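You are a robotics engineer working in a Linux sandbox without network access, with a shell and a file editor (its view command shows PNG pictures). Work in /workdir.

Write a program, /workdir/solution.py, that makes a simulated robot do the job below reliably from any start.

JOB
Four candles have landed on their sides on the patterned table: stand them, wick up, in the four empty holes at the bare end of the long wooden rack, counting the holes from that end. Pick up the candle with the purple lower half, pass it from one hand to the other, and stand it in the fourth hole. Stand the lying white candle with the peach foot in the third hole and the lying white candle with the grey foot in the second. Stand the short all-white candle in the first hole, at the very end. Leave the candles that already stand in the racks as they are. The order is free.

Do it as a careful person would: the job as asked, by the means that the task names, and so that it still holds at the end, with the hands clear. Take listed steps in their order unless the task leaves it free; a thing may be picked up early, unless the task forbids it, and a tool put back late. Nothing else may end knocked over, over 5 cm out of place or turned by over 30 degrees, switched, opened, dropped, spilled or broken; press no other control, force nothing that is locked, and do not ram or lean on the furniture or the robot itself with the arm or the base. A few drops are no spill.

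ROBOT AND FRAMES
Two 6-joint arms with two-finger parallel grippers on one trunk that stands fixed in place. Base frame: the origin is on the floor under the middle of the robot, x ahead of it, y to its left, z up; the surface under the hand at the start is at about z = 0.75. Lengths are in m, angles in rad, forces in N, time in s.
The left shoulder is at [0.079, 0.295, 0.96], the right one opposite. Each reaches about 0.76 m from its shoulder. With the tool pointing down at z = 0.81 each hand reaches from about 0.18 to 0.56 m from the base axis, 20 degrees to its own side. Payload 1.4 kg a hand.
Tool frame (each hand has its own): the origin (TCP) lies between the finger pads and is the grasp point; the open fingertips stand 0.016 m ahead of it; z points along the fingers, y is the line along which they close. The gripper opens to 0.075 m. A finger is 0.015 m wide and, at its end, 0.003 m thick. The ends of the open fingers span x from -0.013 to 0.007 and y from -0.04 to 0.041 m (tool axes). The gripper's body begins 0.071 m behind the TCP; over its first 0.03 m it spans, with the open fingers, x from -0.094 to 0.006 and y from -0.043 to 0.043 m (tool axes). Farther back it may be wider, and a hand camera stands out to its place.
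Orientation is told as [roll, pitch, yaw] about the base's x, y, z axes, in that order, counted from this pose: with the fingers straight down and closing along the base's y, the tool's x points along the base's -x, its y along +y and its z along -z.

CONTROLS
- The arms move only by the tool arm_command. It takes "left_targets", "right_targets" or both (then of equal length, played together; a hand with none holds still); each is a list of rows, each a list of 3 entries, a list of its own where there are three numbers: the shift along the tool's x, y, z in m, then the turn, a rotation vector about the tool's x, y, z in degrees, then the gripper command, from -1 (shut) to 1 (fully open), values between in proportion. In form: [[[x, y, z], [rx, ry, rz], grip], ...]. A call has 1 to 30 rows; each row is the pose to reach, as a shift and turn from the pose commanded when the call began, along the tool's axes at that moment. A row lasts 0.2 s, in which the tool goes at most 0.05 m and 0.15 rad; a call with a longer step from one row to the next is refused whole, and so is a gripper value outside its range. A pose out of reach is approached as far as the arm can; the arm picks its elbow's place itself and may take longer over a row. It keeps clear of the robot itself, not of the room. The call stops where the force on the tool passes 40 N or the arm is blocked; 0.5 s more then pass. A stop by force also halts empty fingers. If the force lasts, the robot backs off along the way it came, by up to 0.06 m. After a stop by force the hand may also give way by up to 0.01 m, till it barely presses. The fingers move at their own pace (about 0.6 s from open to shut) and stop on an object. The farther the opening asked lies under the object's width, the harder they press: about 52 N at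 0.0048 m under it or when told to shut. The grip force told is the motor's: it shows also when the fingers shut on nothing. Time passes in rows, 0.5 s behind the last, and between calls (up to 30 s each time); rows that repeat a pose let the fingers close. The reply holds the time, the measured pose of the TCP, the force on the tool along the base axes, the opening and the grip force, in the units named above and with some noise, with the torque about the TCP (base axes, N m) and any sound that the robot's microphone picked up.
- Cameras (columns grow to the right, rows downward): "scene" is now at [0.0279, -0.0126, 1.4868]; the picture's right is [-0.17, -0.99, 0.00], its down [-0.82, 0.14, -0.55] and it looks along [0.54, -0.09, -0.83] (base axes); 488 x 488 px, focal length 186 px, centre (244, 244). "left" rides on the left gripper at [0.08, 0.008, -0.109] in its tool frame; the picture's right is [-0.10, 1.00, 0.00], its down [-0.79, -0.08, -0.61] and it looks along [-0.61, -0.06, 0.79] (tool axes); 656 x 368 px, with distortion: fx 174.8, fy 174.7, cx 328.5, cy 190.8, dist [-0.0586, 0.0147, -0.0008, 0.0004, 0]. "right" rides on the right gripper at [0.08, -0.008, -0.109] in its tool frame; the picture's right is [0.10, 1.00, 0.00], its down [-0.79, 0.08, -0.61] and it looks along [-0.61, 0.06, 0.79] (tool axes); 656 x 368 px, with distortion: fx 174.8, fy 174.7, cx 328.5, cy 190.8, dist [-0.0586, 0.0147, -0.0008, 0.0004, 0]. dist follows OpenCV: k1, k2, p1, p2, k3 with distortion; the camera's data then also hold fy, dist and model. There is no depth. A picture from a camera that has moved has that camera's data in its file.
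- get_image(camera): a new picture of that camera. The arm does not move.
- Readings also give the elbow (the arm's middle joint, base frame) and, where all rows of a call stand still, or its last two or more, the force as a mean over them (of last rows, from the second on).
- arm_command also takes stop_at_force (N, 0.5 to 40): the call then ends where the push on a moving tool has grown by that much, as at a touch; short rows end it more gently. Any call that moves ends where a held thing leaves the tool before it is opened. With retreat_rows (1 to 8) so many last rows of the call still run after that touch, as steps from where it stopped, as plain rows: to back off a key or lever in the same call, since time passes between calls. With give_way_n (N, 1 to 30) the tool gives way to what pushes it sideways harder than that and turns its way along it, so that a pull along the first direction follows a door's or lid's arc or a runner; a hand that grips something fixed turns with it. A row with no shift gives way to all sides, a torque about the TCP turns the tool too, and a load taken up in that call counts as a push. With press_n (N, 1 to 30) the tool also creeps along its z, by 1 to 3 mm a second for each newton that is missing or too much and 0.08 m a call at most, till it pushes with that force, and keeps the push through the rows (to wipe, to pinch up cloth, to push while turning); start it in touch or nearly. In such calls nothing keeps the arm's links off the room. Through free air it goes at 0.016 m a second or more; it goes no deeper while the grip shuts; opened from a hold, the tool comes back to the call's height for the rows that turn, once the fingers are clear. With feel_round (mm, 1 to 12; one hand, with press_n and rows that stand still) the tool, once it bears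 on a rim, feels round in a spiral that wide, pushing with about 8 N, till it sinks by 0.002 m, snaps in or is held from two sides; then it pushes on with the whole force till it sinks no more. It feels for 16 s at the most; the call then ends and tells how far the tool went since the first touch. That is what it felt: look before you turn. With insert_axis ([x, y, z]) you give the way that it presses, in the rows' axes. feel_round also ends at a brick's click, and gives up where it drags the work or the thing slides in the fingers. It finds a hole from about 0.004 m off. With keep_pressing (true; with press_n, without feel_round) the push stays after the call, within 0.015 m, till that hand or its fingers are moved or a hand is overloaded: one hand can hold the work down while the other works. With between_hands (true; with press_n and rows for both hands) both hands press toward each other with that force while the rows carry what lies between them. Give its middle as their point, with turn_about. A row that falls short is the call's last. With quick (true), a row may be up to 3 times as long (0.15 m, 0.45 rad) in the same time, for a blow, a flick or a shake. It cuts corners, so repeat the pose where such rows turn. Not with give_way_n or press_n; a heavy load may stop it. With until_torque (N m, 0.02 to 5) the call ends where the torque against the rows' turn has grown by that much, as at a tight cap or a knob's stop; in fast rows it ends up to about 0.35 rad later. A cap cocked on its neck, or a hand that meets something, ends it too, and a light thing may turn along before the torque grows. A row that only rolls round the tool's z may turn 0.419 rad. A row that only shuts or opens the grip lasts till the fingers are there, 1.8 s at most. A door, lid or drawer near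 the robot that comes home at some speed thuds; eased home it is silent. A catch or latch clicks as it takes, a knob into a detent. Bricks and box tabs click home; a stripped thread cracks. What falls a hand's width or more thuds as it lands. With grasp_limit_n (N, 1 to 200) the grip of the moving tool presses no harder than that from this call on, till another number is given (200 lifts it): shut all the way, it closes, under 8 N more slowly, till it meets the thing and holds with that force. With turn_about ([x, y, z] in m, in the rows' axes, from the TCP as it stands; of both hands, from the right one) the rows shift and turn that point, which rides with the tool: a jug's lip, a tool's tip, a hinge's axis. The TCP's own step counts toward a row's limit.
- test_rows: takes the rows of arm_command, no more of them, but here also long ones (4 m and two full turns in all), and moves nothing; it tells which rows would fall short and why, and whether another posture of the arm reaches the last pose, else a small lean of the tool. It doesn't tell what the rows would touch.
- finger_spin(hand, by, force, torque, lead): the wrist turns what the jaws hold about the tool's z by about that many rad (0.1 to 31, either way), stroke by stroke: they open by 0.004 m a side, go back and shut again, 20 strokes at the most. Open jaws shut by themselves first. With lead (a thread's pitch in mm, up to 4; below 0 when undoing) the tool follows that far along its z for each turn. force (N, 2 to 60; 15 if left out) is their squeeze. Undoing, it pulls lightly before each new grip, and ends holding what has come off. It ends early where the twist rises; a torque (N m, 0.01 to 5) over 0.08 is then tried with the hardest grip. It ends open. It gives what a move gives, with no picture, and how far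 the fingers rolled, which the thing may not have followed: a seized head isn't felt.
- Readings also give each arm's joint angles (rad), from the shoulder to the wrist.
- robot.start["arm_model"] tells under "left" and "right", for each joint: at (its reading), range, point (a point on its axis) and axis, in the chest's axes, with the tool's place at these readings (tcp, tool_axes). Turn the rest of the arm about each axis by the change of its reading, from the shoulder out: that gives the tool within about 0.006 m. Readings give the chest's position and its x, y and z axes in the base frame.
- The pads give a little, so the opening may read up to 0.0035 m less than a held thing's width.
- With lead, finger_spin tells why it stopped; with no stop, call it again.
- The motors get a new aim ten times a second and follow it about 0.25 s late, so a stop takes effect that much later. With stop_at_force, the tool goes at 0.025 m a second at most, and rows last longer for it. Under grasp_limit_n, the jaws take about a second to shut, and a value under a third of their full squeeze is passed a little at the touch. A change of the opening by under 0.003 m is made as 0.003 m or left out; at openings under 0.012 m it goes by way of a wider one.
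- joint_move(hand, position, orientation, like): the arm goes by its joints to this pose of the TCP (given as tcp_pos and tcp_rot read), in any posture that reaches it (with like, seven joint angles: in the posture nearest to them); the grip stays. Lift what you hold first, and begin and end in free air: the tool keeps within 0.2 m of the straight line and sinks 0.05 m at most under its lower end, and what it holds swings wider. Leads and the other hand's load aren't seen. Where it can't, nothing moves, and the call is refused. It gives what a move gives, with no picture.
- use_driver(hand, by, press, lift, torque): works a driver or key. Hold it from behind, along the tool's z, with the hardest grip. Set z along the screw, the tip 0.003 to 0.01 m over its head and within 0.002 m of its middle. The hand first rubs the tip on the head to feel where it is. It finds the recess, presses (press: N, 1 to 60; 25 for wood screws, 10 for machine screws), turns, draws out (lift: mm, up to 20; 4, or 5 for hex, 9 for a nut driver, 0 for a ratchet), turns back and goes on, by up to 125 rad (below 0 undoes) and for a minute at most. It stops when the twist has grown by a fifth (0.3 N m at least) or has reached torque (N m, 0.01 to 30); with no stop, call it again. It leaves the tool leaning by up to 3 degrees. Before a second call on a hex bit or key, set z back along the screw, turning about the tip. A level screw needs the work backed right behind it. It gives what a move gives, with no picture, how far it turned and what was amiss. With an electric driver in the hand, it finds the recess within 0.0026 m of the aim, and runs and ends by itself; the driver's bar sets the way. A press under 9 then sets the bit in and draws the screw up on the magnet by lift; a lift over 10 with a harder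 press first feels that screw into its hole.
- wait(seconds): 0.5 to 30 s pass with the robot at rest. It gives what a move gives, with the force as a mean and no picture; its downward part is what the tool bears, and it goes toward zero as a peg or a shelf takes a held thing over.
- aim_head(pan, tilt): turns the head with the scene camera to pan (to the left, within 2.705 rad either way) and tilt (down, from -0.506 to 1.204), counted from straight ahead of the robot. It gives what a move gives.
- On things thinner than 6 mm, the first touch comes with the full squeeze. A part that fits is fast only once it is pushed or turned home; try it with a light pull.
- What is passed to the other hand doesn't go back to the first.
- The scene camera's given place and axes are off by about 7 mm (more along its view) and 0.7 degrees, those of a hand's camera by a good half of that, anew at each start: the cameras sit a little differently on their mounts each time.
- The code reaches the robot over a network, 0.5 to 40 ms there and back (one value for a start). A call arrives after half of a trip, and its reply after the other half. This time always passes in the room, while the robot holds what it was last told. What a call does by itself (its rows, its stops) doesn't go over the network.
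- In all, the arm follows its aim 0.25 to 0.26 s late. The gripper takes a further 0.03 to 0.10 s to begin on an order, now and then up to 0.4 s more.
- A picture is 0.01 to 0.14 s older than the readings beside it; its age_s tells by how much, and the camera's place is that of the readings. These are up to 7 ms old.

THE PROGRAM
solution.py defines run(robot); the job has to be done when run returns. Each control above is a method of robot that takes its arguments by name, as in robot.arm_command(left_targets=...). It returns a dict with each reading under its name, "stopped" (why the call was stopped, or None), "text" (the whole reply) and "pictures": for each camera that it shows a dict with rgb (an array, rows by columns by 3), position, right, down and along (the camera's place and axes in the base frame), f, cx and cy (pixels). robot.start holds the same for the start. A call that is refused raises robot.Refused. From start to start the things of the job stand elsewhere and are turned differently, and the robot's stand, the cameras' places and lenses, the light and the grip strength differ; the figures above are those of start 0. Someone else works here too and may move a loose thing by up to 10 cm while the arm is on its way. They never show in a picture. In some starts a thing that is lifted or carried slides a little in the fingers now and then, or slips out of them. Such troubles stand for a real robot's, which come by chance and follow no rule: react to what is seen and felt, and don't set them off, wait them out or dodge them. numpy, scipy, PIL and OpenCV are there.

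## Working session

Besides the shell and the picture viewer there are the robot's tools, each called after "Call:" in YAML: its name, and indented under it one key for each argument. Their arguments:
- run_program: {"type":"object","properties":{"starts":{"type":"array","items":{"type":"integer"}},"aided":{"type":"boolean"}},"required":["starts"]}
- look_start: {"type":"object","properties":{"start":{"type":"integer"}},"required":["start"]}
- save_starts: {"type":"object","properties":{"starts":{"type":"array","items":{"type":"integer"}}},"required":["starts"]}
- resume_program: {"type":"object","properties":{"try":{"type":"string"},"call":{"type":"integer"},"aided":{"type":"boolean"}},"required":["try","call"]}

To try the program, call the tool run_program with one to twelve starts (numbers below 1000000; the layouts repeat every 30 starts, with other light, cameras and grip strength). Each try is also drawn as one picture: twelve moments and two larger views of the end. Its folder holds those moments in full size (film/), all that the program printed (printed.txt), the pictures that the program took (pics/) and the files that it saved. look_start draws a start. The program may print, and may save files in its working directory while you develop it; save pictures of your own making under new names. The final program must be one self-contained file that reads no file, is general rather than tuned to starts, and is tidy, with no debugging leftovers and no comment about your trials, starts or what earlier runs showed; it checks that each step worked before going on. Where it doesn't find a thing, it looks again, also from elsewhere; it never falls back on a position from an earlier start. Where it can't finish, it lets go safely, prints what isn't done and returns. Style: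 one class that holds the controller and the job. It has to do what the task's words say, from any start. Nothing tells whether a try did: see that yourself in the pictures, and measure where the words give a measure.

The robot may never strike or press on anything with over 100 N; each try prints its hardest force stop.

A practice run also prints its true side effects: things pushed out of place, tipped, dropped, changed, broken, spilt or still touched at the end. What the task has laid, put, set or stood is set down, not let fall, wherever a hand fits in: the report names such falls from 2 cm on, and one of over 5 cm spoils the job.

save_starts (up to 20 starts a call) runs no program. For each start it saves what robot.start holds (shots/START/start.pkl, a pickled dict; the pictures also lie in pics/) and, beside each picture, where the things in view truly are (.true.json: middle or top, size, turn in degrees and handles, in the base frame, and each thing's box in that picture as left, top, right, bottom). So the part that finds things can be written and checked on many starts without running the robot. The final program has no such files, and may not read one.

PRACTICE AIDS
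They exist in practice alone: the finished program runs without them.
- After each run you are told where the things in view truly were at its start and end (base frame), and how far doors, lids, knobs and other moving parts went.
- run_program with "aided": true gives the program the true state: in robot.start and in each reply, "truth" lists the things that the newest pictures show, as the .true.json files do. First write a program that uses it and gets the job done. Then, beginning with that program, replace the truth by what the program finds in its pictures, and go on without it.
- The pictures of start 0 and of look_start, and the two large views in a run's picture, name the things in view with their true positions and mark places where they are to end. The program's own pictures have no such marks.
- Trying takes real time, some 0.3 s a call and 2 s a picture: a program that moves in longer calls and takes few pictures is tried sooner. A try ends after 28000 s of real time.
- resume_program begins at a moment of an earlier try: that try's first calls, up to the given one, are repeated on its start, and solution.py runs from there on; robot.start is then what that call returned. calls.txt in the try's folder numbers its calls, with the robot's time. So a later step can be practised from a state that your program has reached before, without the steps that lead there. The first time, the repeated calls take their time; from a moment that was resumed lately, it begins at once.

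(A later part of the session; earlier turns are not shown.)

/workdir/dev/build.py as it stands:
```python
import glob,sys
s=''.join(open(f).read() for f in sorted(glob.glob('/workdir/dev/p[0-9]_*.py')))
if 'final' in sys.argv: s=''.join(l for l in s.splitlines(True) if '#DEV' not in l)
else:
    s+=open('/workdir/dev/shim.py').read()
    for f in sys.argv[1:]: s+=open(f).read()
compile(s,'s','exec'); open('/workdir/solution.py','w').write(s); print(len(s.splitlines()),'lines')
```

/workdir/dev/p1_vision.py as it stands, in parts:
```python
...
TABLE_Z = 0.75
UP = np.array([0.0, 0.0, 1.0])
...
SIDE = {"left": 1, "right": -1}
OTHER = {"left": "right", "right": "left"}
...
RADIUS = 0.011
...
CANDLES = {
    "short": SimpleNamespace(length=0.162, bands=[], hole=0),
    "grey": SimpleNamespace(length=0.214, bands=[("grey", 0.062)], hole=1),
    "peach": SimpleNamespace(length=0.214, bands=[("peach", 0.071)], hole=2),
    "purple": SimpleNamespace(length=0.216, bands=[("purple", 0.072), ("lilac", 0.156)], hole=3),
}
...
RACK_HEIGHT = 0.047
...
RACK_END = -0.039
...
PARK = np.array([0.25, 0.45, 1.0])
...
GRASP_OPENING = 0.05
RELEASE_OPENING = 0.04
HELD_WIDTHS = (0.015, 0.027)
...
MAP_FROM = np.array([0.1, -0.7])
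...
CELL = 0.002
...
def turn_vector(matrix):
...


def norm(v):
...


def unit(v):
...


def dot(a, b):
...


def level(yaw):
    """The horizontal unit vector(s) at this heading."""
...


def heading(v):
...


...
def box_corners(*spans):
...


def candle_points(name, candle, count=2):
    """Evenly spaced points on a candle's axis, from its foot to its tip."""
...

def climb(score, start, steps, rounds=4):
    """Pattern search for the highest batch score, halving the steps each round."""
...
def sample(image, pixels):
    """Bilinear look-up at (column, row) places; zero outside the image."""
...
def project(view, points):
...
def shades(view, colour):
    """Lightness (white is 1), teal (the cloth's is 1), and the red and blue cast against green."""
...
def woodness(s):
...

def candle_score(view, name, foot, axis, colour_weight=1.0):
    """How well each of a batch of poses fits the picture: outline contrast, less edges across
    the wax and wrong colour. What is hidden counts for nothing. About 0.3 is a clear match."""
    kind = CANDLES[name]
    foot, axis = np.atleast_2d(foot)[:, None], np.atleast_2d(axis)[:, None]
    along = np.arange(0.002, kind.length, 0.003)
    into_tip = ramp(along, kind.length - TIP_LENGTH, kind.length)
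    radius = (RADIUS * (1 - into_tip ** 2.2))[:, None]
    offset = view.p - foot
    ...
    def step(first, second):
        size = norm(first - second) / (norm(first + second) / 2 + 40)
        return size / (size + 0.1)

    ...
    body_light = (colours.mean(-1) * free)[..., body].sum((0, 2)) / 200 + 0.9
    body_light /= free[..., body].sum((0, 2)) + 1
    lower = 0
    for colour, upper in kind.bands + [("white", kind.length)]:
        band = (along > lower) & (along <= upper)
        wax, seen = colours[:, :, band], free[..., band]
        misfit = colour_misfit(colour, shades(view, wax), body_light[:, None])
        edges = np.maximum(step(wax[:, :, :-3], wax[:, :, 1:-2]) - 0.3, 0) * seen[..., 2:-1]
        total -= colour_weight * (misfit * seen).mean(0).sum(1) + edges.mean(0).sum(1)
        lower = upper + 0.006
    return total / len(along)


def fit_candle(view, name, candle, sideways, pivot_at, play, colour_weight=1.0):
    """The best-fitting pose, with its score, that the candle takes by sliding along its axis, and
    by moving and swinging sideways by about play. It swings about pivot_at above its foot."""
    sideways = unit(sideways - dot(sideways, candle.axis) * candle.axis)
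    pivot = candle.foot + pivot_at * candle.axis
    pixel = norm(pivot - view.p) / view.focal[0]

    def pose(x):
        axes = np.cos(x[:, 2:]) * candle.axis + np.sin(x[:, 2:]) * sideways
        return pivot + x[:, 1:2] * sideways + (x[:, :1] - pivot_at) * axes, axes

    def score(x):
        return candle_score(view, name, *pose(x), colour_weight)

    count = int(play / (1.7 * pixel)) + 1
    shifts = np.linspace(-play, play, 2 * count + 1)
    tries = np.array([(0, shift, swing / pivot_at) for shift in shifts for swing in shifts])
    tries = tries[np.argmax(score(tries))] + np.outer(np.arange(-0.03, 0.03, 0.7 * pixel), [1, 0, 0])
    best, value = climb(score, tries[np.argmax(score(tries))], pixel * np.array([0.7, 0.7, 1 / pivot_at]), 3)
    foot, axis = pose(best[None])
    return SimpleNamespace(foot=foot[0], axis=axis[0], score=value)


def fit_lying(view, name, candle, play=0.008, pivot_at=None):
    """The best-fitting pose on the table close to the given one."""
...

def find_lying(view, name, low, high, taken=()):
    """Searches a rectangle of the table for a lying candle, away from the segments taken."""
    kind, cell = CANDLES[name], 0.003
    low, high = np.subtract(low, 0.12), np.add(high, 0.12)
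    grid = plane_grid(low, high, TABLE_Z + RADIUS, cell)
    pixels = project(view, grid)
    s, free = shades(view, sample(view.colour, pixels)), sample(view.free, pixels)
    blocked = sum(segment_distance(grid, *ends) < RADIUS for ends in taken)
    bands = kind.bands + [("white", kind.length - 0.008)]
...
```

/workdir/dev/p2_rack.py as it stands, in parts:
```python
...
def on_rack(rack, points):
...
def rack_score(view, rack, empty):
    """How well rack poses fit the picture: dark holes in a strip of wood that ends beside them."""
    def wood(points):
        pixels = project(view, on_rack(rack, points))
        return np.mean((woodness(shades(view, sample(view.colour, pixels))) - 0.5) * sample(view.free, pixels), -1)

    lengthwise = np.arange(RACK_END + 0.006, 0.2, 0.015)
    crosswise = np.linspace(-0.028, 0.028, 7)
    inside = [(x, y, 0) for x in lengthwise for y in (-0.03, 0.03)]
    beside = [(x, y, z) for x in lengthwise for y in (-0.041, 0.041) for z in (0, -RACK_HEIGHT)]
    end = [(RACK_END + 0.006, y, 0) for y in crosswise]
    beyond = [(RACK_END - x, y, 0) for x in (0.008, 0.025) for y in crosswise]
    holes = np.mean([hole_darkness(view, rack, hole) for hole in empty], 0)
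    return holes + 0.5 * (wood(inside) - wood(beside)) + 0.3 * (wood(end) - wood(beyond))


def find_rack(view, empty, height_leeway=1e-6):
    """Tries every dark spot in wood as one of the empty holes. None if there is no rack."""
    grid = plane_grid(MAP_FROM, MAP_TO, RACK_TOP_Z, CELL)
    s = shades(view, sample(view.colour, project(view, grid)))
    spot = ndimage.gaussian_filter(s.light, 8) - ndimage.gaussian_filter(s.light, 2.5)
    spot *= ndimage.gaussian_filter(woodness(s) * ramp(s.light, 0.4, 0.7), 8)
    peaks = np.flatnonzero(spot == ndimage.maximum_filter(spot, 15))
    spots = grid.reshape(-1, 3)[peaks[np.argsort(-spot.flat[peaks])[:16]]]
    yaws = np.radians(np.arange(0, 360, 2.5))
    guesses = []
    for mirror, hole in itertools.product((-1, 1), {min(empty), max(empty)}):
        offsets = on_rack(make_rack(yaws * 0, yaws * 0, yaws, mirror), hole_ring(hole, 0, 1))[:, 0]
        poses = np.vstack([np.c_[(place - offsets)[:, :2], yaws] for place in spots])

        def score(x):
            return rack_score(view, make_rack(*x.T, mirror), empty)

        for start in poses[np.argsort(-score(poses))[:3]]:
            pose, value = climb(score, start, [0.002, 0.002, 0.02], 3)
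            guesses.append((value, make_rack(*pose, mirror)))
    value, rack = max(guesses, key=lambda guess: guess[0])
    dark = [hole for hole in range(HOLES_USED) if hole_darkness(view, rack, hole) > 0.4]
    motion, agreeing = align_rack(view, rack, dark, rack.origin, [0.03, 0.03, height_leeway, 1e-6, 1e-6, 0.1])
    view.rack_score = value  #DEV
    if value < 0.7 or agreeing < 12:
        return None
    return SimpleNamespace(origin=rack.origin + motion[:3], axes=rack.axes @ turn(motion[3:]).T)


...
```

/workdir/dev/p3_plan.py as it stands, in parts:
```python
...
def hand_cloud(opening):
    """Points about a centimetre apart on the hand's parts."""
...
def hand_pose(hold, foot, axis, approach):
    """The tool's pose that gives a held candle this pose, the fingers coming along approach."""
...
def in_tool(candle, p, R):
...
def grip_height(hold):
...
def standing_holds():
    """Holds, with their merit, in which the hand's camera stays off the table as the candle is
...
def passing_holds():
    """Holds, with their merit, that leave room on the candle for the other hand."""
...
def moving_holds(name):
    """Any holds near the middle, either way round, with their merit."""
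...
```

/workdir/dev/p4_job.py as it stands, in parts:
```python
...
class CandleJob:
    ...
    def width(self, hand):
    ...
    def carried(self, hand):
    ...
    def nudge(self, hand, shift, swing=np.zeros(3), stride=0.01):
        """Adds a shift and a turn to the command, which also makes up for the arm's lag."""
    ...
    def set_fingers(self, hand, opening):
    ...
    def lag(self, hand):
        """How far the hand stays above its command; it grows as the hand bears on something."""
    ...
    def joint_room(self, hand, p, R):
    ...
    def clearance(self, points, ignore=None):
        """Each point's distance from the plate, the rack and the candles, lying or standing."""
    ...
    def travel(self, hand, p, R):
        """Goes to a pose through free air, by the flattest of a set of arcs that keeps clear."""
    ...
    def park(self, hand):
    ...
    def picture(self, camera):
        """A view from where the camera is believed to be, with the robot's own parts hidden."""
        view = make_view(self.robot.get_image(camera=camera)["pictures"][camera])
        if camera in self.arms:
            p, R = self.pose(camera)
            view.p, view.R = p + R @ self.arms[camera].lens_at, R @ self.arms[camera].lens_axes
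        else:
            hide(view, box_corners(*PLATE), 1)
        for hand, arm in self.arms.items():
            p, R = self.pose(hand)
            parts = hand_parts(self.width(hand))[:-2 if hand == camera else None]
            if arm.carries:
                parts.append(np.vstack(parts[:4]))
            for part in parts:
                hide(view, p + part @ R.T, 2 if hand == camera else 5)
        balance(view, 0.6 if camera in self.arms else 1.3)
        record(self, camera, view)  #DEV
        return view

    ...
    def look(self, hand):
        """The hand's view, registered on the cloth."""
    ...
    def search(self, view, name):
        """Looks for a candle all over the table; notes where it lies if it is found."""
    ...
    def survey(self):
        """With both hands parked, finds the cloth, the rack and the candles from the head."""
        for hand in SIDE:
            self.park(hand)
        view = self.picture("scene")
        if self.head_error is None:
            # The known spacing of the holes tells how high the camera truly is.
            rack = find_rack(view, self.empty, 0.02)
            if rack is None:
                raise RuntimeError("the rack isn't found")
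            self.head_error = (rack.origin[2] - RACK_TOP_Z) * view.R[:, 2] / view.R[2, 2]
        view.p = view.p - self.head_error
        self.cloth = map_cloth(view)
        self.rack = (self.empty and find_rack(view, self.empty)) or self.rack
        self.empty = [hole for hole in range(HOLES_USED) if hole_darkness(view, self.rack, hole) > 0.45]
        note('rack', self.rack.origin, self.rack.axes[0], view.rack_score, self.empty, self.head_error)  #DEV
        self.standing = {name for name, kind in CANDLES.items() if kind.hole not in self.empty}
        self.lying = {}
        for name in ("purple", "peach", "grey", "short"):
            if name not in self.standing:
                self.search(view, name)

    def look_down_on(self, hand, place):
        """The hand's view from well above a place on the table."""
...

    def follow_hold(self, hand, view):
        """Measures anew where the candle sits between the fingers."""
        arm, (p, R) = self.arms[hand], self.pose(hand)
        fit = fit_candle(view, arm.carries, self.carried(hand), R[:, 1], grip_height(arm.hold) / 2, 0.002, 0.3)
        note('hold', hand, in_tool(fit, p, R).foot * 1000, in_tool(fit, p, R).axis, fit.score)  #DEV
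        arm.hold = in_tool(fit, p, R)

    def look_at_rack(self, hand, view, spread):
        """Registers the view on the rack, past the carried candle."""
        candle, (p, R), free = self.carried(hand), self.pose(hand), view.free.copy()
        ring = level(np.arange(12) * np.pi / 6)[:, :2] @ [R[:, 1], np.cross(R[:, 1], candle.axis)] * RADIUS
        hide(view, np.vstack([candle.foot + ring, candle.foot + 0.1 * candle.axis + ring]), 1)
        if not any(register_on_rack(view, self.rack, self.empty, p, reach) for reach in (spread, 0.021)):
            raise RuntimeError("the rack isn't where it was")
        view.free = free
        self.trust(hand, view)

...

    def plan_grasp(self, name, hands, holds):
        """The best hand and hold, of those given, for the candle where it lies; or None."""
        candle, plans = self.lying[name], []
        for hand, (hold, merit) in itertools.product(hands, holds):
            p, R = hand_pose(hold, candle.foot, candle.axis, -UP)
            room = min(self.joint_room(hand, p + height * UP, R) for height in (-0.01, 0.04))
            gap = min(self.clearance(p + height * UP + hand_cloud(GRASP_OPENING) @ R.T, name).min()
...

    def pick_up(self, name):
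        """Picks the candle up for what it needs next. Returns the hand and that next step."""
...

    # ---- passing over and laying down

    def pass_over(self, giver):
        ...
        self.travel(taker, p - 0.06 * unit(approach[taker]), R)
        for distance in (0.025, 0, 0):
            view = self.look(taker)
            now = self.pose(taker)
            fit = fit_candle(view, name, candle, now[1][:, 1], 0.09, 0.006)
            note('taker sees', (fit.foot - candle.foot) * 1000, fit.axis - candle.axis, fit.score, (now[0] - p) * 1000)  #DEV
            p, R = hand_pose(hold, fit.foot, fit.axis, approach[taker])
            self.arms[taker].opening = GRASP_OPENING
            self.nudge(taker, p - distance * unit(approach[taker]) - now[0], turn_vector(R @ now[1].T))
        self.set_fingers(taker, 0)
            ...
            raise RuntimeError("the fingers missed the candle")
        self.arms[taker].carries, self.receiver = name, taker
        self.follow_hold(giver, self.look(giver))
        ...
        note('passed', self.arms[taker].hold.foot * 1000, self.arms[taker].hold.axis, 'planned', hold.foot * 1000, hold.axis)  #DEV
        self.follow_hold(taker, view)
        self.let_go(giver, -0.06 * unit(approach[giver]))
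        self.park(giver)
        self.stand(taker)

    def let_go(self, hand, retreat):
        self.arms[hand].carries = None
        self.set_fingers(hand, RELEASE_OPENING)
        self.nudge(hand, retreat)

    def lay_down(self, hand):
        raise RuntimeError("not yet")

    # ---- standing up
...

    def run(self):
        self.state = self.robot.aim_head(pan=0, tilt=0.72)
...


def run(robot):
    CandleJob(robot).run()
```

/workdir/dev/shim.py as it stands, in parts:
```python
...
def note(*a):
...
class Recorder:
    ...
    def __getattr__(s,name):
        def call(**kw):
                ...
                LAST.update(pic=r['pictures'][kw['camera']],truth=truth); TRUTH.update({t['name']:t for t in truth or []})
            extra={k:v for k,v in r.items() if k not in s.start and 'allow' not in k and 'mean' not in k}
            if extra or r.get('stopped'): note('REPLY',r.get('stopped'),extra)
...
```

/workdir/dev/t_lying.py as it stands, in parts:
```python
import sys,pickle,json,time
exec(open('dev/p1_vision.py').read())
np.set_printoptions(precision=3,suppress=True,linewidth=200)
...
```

View /workdir/v/a.png

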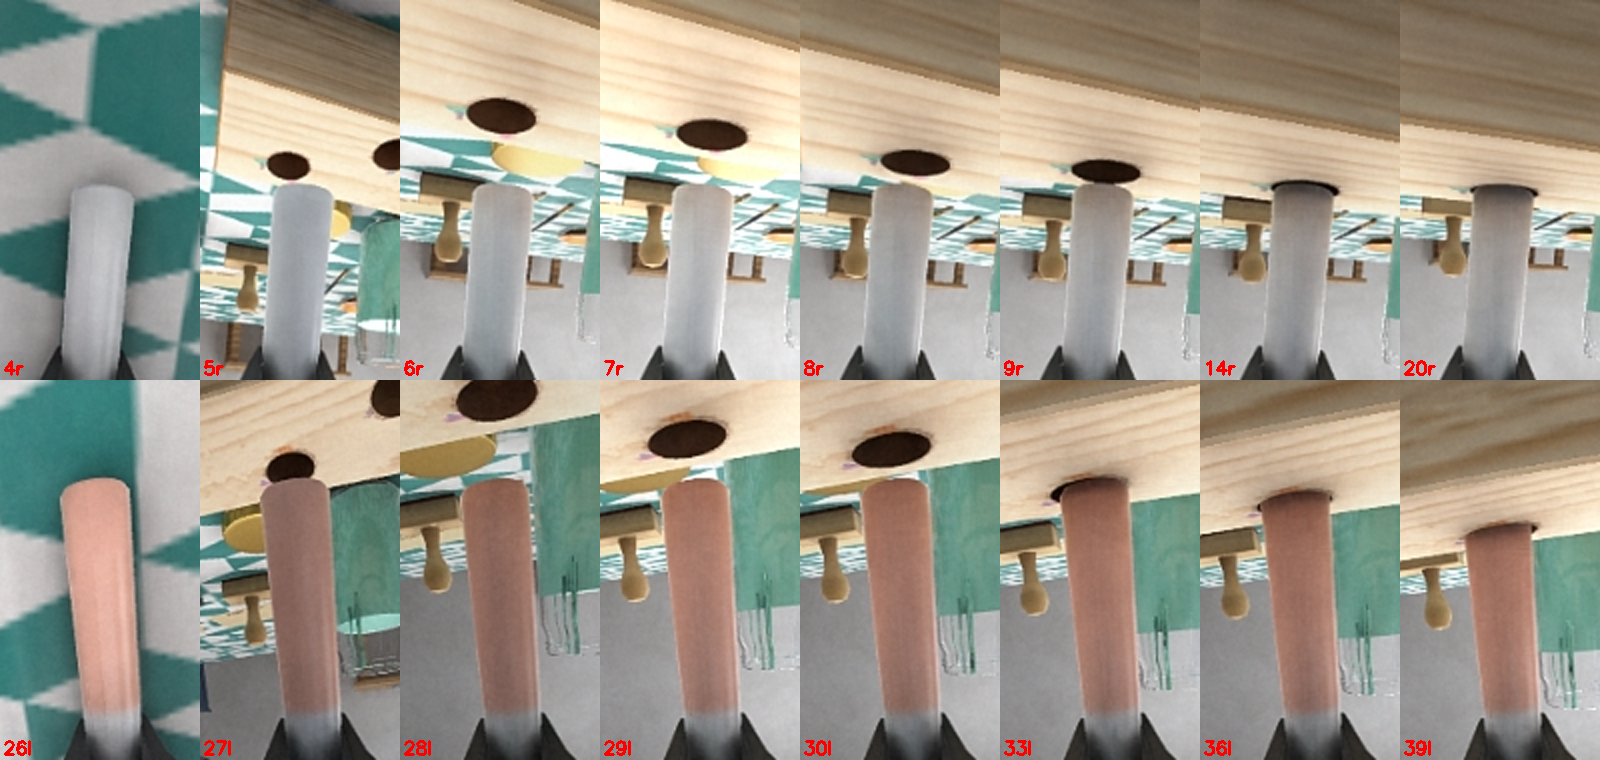

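```bash
cd /workdir; cat > dev/ed.py <<'E'
def sub(f,*pairs):
    f='/workdir/dev/'+f; s=open(f).read()
    for a,b in zip(pairs[::2],pairs[1::2]):
        if isinstance(a,tuple):
            assert s.count(a[0])==1,(a[0],s.count(a[0])); i=s.index(a[0]); j=s.index(a[1],i+1) if a[1] else len(s); s=s[:i]+b+s[j:]
        else:
            assert s.count(a)==1,(a,s.count(a)); s=s.replace(a,b)
    open(f,'w').write(s)
E
cat > dev/e.py <<'E'
from ed import sub
sub('p1_vision.py',('def fit_candle','def find_lying'),'''def fit_lying(view, name, candle):
    """The best-fitting pose on the table within about a centimetre, with its score."""
    half, yaw = CANDLES[name].length / 2, heading(candle.axis)
    middle = np.r_[(candle.foot + half * candle.axis)[:2], TABLE_Z + RADIUS]
    pixel = norm(middle - view.p) / view.focal[0]

    def pose(x):
        axes = level(yaw + x[:, 2] / half)
        return middle + x[:, 1:2] * level(yaw + np.pi / 2) + (x[:, :1] - half) * axes, axes

    def score(x):
        return candle_score(view, name, *pose(x))

    shifts = np.linspace(-0.008, 0.008, 2 * int(0.005 / pixel) + 3)
    tries = box_corners([0], shifts, shifts)
    tries = tries[np.argmax(score(tries))] + box_corners(np.arange(-0.03, 0.03, 0.7 * pixel), [0], [0])
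    best, value = climb(score, tries[np.argmax(score(tries))], [0.7 * pixel] * 3, 3)
    foot, axis = pose(best[None])
    return SimpleNamespace(foot=foot[0], axis=axis[0], score=value)


def colour_step(first, second):
    return norm(first - second) / (norm(first + second) / 2 + 40)


def trace_foot(view, candle, shown, play):
    """From close by, the candle's pose after centring it between its two edges (within play)
    and following it to the first edge across it. So much of it above the foot is shown. None if
    those edges aren't there."""
    axis, offset = candle.axis, view.p - candle.foot
    toward, distance = unit(offset - offset @ axis * axis), norm(offset - offset @ axis * axis)
    across, pixel = np.cross(axis, toward), -offset @ view.R[:, 2] / view.focal[0]

    def change(points, way):
        return colour_step(*(sample(view.colour, project(view, points + step * way)) for step in (pixel, -pixel)))

    line = candle.foot + toward * RADIUS ** 2 / distance + np.arange(0.003, shown, 0.001)[:, None] * axis
    shifts, swells = np.arange(-play, play, 0.0002), np.arange(-0.0014, 0.0011, 0.0002)
    edges = [np.tanh(change(line + (shifts[:, None] + side * (RADIUS + swells))[..., None, None] * across, across) / 0.3).mean(-1)
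             for side in (-1, 1)]
    best = np.unravel_index(np.argmax(edges[0] + edges[1]), edges[0].shape)
    foot = candle.foot + shifts[best[0]] * across

    slides, angles = np.arange(min(shown, 0.025), -0.025, -0.0002), np.linspace(-0.8, 0.8, 15)[:, None]
    rim = (RADIUS - 0.0005) * (np.sin(angles) * across + np.cos(angles) * toward * np.sign(offset @ axis))
    steps = np.tanh(change(foot + rim + slides[:, None, None] * axis, axis) / 0.3).mean(-1)
    peaks = np.flatnonzero((steps == ndimage.maximum_filter(steps, 9)) & (steps > 0.13))
    view.traced = (shifts[best[0]] * 1000, swells[best[1]] * 1000, edges[0][best], edges[1][best], slides[peaks[:2]] * 1000.1, steps[peaks[:2]], steps[:40].max())  #DEV
    if not len(peaks) or edges[0][best] + edges[1][best] < 0.3:
        return None
    return SimpleNamespace(foot=foot + slides[peaks[0]] * axis, axis=axis)


''',
'''        size = norm(first - second) / (norm(first + second) / 2 + 40)
''','''        size = colour_step(first, second)
''',', colour_weight=1.0):','):','colour_weight * ','')
sub('p2_rack.py',('    def wood(points):','    holes = np.mean'),'''    near = np.sign(dot(view.p - rack.origin, rack.axes[..., 1, :]))[..., None, None]

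    def wood(*spans):
        pixels = project(view, on_rack(rack, box_corners(*spans) * np.where([0, 1, 0], near, 1)))
        return np.mean((woodness(shades(view, sample(view.colour, pixels))) - 0.5) * sample(view.free, pixels), -1)

    lengthwise, crosswise = np.arange(RACK_END + 0.006, 0.2, 0.015), np.linspace(-0.028, 0.028, 7)
    sides = (wood(lengthwise, [-0.03, 0.03], [0]) * 2 - wood(lengthwise, [-0.041], [0])
             - wood(lengthwise, [0.041], [-RACK_HEIGHT]))
    end = wood([RACK_END + 0.006], crosswise, [0]) - wood([RACK_END - 0.008, RACK_END - 0.025], crosswise, [0])
''','holes + 0.5 * (wood(inside) - wood(beside)) + 0.3 * (wood(end) - wood(beyond))','holes + 0.25 * (sides + end)',
'def find_rack(view, empty, height_leeway=1e-6):','def find_rack(view, empty, mirrors, height_leeway=1e-6):',
'itertools.product((-1, 1), {min','itertools.product(mirrors, {min')
sub('p4_job.py','find_rack(view, self.empty, 0.02)','find_rack(view, self.empty, (-1, 1), 0.02)',
'''            rack = find_rack(view, self.empty, (-1, 1), 0.02)
            if rack is None:''','''            self.rack = find_rack(view, self.empty, (-1, 1), 0.02)
            if self.rack is None:''','(rack.origin[2] - RACK','(self.rack.origin[2] - RACK',
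'(self.empty and find_rack(view, self.empty))','(self.empty and find_rack(view, self.empty, [round(np.linalg.det(self.rack.axes))]))',
('    def follow_hold','    def look_at_rack'),'''    def follow_hold(self, hand, view, play=0.001):
        """Measures anew where the candle's foot is, as it may have slid in the fingers."""
        arm = self.arms[hand]
        candle = trace_foot(view, self.carried(hand), np.clip(grip_height(arm.hold) - 0.015, 0.01, 0.045), play)
        if candle:
            arm.hold = in_tool(candle, *self.pose(hand))
        note('hold', hand, bool(candle), arm.hold.foot * 1000, view.traced)  #DEV
        return candle

''',
('    def plan_grasp','    # ---- passing over'),'''    def plan_grasp(self, name, candle, hands, holds):
        """The best hand and hold, of those given, for a candle that lies so; or None."""
        plans = []
        for hand, (hold, merit) in itertools.product(hands, holds):
            p, R = hand_pose(hold, candle.foot, candle.axis, -UP)
            room = self.joint_room(hand, p + np.outer([-0.01, 0.04], UP), R).min()
            if room > 0.03:
                gap = min(self.clearance(p + z * UP + hand_cloud(GRASP_OPENING) @ R.T, name).min() for z in (0, 0.04))
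                merit += 3 * min(room, 0.1) + 100 * min(gap, 0.008) + 0.2 * room + SIDE[hand] * p[1]
                plans += [SimpleNamespace(hand=hand, hold=hold, merit=merit)] if gap > 0.003 else []
                if gap > 0.003: plans[-1].info = (round(room, 2), round(gap, 3), round(grip_height(hold), 3), np.degrees(np.arcsin(-hold.axis[2])).round())  #DEV
        return max(plans, key=lambda plan: plan.merit, default=None)

    def next_step(self, name):
        """What has to be done with a candle once it is picked up, and the hands and holds for it."""
        if name != "purple":
            return self.stand, list(SIDE), standing_holds()
        if self.receiver:
            return self.stand, [self.receiver], standing_holds()
        return self.pass_over, list(SIDE), passing_holds()

    def handle(self, name):
        """Picks a candle up and takes its next step; one that lies awkwardly is only laid better."""
        step, hands, holds = self.next_step(name)

        def choose():
            for action, choices in ((step, holds), (self.lay_down, moving_holds(name))):
                plan = self.plan_grasp(name, self.lying[name], hands, choices)
                if plan:
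                    note('plan', name, plan.hand, action.__name__, plan.info)  #DEV
                    return plan.hand, plan.hold, action
            raise RuntimeError("no hand can get at the candle")

        hand, looked = choose()[0], None
        while hand != looked:
            hands = hands if looked is None else [hand]
            self.park(OTHER[hand])
            view = self.look_down_on(hand, candle_points(name, self.lying[name]).mean(0))
            if not self.search(view, name):
                raise RuntimeError("the candle isn't where it was")
            looked, (hand, hold, action) = hand, choose()
        self.grasp(hand, name, hold)
        action(hand)

    def lower_to(self, hand, p, R):
        """From just above a pose on the table, goes down to it till the hand bears lightly."""
        now = self.pose(hand)
        self.nudge(hand, p + 0.01 * UP - now[0], turn_vector(R @ now[1].T))
        self.nudge(hand, (p - 0.004 * UP - self.pose(hand)[0]).clip(-0.016, 0.016))

    def shut(self, hand):
        self.set_fingers(hand, 0)
        if not HELD_WIDTHS[0] < self.width(hand) < HELD_WIDTHS[1]:
            raise RuntimeError("the fingers missed the candle")

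    def grasp(self, hand, name, hold):
        """Goes down round the candle, looking on the way that it stays put, and lifts it."""
        arm, candle = self.arms[hand], self.lying[name]
        p, R = hand_pose(hold, candle.foot, candle.axis, -UP)
        arm.opening = GRASP_OPENING
        self.travel(hand, p + 0.04 * UP, R)
        seen = fit_lying(self.look(hand), name, candle)
        note('locate', (seen.foot - candle.foot) * 1000, np.degrees(heading(seen.axis)), seen.score)  #DEV
        if seen.score < 0.35 * candle.score:
            raise RuntimeError("the candle isn't where it was")
        self.lower_to(hand, *hand_pose(hold, seen.foot, seen.axis, -UP))
        self.shut(hand)

        # The fingers have centred the candle, which still lies on the table.
        view, (p, R) = self.look(hand), self.pose(hand)
        axis = unit(np.cross(UP, R[:, 1]) * (np.cross(UP, R[:, 1]) @ seen.axis))
        below = p + np.cross(axis, R[:, 1]) * (TABLE_Z + RADIUS - p[2]) / np.cross(axis, R[:, 1])[2]
        arm.hold = in_tool(SimpleNamespace(foot=below + (seen.foot - below) @ axis * axis, axis=axis), p, R)
        if abs(arm.hold.foot[0] - 0.06) < 0.035 and not self.follow_hold(hand, view, 0.003):
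            raise RuntimeError("the candle isn't held as meant")
        note('grasped', arm.hold.foot * 1000, arm.hold.axis, 'planned', hold.foot * 1000, 'lag', self.lag(hand), self.width(hand))  #DEV
        arm.carries = name
        del self.lying[name]
        self.nudge(hand, 0.04 * UP)

''',
('        for distance in (0.025, 0, 0):','        self.arms[taker].carries, self.receiver'),'''        for distance in (0.025, 0, 0):
            view = self.look(taker)
            now = self.pose(taker)
            note('taker at', (now[0] - p) * 1000)  #DEV
            self.arms[taker].opening = GRASP_OPENING
            self.nudge(taker, p - distance * unit(approach[taker]) - now[0], turn_vector(R @ now[1].T))
        self.shut(taker)
''','''        self.follow_hold(taker, view)
        self.let_go(giver, -0.06 * unit(approach[giver]))
        self.park(giver)
''','''        self.let_go(giver, -0.06 * unit(approach[giver]))
        self.park(giver)
        self.follow_hold(taker, self.look(taker), 0.004)
''',
'''        raise RuntimeError("not yet")
''','''        """Lays the carried candle on a free piece of cloth, where it is easy to pick up again."""
        arm, name = self.arms[hand], self.arms[hand].carries
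        places = []
        for x, y, yaw in box_corners(np.arange(0.28, 0.41, 0.03), np.arange(-0.25, 0.21, 0.05), np.arange(-2, 2.1, 0.4)):
            foot = [x, y, TABLE_Z + RADIUS] - level(yaw) * CANDLES[name].length / 2
            candle, (p, R) = SimpleNamespace(foot=foot, axis=level(yaw)), hand_pose(arm.hold, foot, level(yaw), -UP)
            line = candle_points(name, candle, 15)
            if (self.joint_room(hand, p + np.outer([0, 0.04], UP), R).min() > 0.08 and self.clearance(line).min() > 0.03
                    and self.clearance(p + hand_cloud(RELEASE_OPENING) @ R.T).min() > 0.015):
                bare = sample(self.cloth[0], (line[:, :2] - MAP_FROM) / CELL)[:, 3].mean()
                places.append((3 * bare - abs(yaw) - 2 * norm(np.array([x - 0.33, y])), candle))
        if not places:
            raise RuntimeError("there is no room to lay the candle down")
        places = [candle for _, candle in sorted(places, key=lambda place: -place[0])[:30]]
        candle = next((c for c in places if self.plan_grasp(name, c, *self.next_step(name)[1:])), places[0])
        note('lay', candle.foot, np.degrees(heading(candle.axis)))  #DEV
        p, R = hand_pose(arm.hold, candle.foot, candle.axis, -UP)
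        self.travel(hand, p + 0.04 * UP, R)
        self.look(hand)
        self.lower_to(hand, p, R)
        self.let_go(hand, 0.045 * UP)
        self.lying[name] = candle
''',
('                for hand, arm in self.arms.items():\n                    if arm.carries and','\n\ndef run(robot)'),'''                self.recover()
''',
'    def run(self):','''    def recover(self):
        """After a setback, draws empty hands back and has a full one lay its candle down."""
        for hand, arm in self.arms.items():
            if self.width(hand) < HELD_WIDTHS[0]:
                arm.carries = None
        holder = max(SIDE, key=lambda hand: (self.arms[hand].carries is not None, hand == self.receiver))
        for hand in (OTHER[holder], holder):
            p, R = self.pose(hand)
            if hand == holder and self.arms[hand].carries:
                self.nudge(hand, 0.04 * UP)
                self.lay_down(hand)
            elif norm(p - PARK * [1, SIDE[hand], 1]) > 0.05:
                self.let_go(hand, -0.04 * R[:, 2])
                self.park(hand)

    def run(self):''',
'self.set_fingers(hand, RELEASE_OPENING)','self.set_fingers(hand, max(RELEASE_OPENING, self.arms[hand].opening))')
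sub('shim.py',"and 'mean' not in k}","and 'mean' not in k and k!='taken'}")
E
cd dev; python e.py; cd ..; python dev/build.py
```

```text
1258 lines
```

Call:
run_program:
  starts: [7]
  aided: true

```text
start 7: the program ran to its end; ended at 6 s after 4 calls; force stops 0; side effects: none; picture: runs/010_start7/film.png
truly, at the start (base frame, m): lilac dipped candle middle [0.383, -0.15, 0.761], turned 90.0 degrees; third free rack hole top [0.482, 0.068, 0.773], turned 90.0 degrees; drying block middle [1.676, -1.034, 0.823], turned 90.0 degrees; peach dipped candle middle [0.349, 0.167, 0.761], turned 90.0 degrees; fourth free rack hole top [0.512, 0.018, 0.773], turned 90.0 degrees; grey dipped candle middle [0.349, 0.067, 0.761], turned 90.0 degrees; fifth free rack hole top [0.482, -0.032, 0.773], turned 90.0 degrees; short candle middle [0.357, -0.05, 0.761], turned 90.0 degrees; last free rack hole top [0.512, -0.082, 0.773], turned 90.0 degrees; dotted candle middle [0.475, 0.267, 0.875], turned 159.0 degrees; mint dipped candle middle [0.499, 0.231, 0.875], turned 161.0 degrees; gold dot candle middle [0.512, 0.118, 0.886], turned -150.0 degrees; copper painted candle middle [0.497, 0.297, 0.876], turned 160.0 degrees; cloud pattern candle middle [0.472, 0.339, 0.875], turned 157.0 degrees; spotted candle middle [0.498, 0.364, 0.878], turned 159.0 degrees; end drying rack middle [0.498, 0.15, 0.773], turned 90.0 degrees
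truly, at the end (base frame, m): lilac dipped candle middle [0.383, -0.15, 0.761], turned 90.0 degrees; third free rack hole top [0.482, 0.068, 0.773], turned 90.0 degrees; drying block middle [1.676, -1.034, 0.823], turned 90.0 degrees; peach dipped candle middle [0.349, 0.167, 0.761], turned 90.0 degrees; fourth free rack hole top [0.512, 0.018, 0.773], turned 90.0 degrees; grey dipped candle middle [0.349, 0.067, 0.761], turned 90.0 degrees; fifth free rack hole top [0.482, -0.032, 0.773], turned 90.0 degrees; short candle middle [0.357, -0.05, 0.761], turned 90.0 degrees; last free rack hole top [0.512, -0.082, 0.773], turned 90.0 degrees; paint brush middle [0.402, 0.516, 0.809], turned -43.0 degrees; paint brush middle [0.397, 0.528, 0.804], turned -45.0 degrees; mobile phone middle [0.185, 0.468, 0.754], turned 92.0 degrees; ribbed glass middle [0.315, 0.597, 0.806], turned 90.0 degrees; paint brush middle [0.392, 0.629, 0.821], turned -10.0 degrees; plastic pot middle [0.394, 0.377, 0.775], turned 90.0 degrees; fir sprig candle middle [0.495, 0.453, 0.879], turned 156.0 degrees
Traceback (most recent call last):
  File "solution.py", line 1256, in run
    try: CandleJob(Recorder(robot)).run()
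         ~~~~~~~~~~~~~~~~~~~~~~~~~~~~~~^^
  File "solution.py", line 1205, in run
    hand, step = self.pick_up(waiting[0])
                 ^^^^^^^^^^^^
AttributeError: 'CandleJob' object has no attribute 'pick_up'
```

```bash
cd /workdir; cat > dev/e.py <<'E'
from ed import sub
sub('p4_job.py','''                hand, step = self.pick_up(waiting[0])
                step(hand)
''','''                self.handle(waiting[0])
''')
E
cd dev; python e.py; cd ..; python dev/build.py; python -m pyflakes solution.py 2>&1 | head
```

```text
1257 lines
python3.13: No module named pyflakes
```

Call:
run_program:
  starts: [7]
  aided: true

```text
start 7: the program ran to its end; ended at 288 s after 253 calls; force stops 0; side effects: candle lilac is still touched; picture: runs/011_start7/film.png
truly, at the start (base frame, m): lilac dipped candle middle [0.383, -0.15, 0.761], turned 90.0 degrees; third free rack hole top [0.482, 0.068, 0.773], turned 90.0 degrees; drying block middle [1.676, -1.034, 0.823], turned 90.0 degrees; peach dipped candle middle [0.349, 0.167, 0.761], turned 90.0 degrees; fourth free rack hole top [0.512, 0.018, 0.773], turned 90.0 degrees; grey dipped candle middle [0.349, 0.067, 0.761], turned 90.0 degrees; fifth free rack hole top [0.482, -0.032, 0.773], turned 90.0 degrees; short candle middle [0.357, -0.05, 0.761], turned 90.0 degrees; last free rack hole top [0.512, -0.082, 0.773], turned 90.0 degrees; dotted candle middle [0.475, 0.267, 0.875], turned 159.0 degrees; mint dipped candle middle [0.499, 0.231, 0.875], turned 161.0 degrees; gold dot candle middle [0.512, 0.118, 0.886], turned -150.0 degrees; copper painted candle middle [0.497, 0.297, 0.876], turned 160.0 degrees; cloud pattern candle middle [0.472, 0.339, 0.875], turned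 157.0 degrees; spotted candle middle [0.498, 0.364, 0.878], turned 159.0 degrees; end drying rack middle [0.498, 0.15, 0.773], turned 90.0 degrees
truly, at the end (base frame, m): lilac dipped candle middle [0.479, 0.068, 0.91], turned -169.0 degrees; third free rack hole top [0.481, 0.067, 0.773], turned 90.0 degrees; drying block middle [1.676, -1.034, 0.823], turned 90.0 degrees; peach dipped candle middle [0.523, 0.012, 0.886], turned 122.0 degrees; fourth free rack hole top [0.511, 0.017, 0.773], turned 90.0 degrees; grey dipped candle middle [0.481, -0.033, 0.886], turned 100.0 degrees; fifth free rack hole top [0.482, -0.033, 0.773], turned 90.0 degrees; short candle middle [0.513, -0.083, 0.86], turned -163.0 degrees; last free rack hole top [0.512, -0.083, 0.773], turned 90.0 degrees; gold dot candle middle [0.511, 0.117, 0.886], turned -150.0 degrees; end drying rack middle [0.498, 0.149, 0.773], turned 90.0 degrees; mint dipped candle middle [0.498, 0.23, 0.875], turned 161.0 degrees; mint lacquer jar middle [0.64, 0.06, 0.817], turned 90.0 degrees; dotted candle middle [0.475, 0.266, 0.875], turned 159.0 degrees; pink lacquer jar middle [0.64, 0.15, 0.817], turned 90.0 degrees; copper painted candle middle [0.497, 0.296, 0.876], turned 160.0 degrees
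short candle: the fingers missed the candle
peach candle: the rack isn't where it was
purple candle: the left camera doesn't recognise the cloth
purple candle: the left arm stopped short (None)
.py", line 818, in send
    raise RuntimeError(f"the {hand} arm stopped short ({self.state['stopped']})")
RuntimeError: the left arm stopped short (None)

During handling of the above exception, another exception occurred:

Traceback (most recent call last):
  File "solution.py", line 1255, in run
    try: CandleJob(Recorder(robot)).run()
         ~~~~~~~~~~~~~~~~~~~~~~~~~~~~~~^^
  File "solution.py", line 1208, in run
    self.recover()
    ~~~~~~~~~~~~^^
  File "solution.py", line 1191, in recover
    self.nudge(hand, 0.04 * UP)
    ~~~~~~~~~~^^^^^^^^^^^^^^^^^
  File "solution.py", line 828, in nudge
    self.send(hand, [(p + shift, turn(swing) @ R)], stride)
    ~~~~~~~~~^^^^^^^^^^^^^^^^^^^^^^^^^^^^^^^^^^^^^^^^^^^^^^
  File "solution.py", line 818, in send
    raise RuntimeError(f"the {hand} arm stopped short ({self.state['stopped']})")
RuntimeError: the left arm stopped short (None)
```

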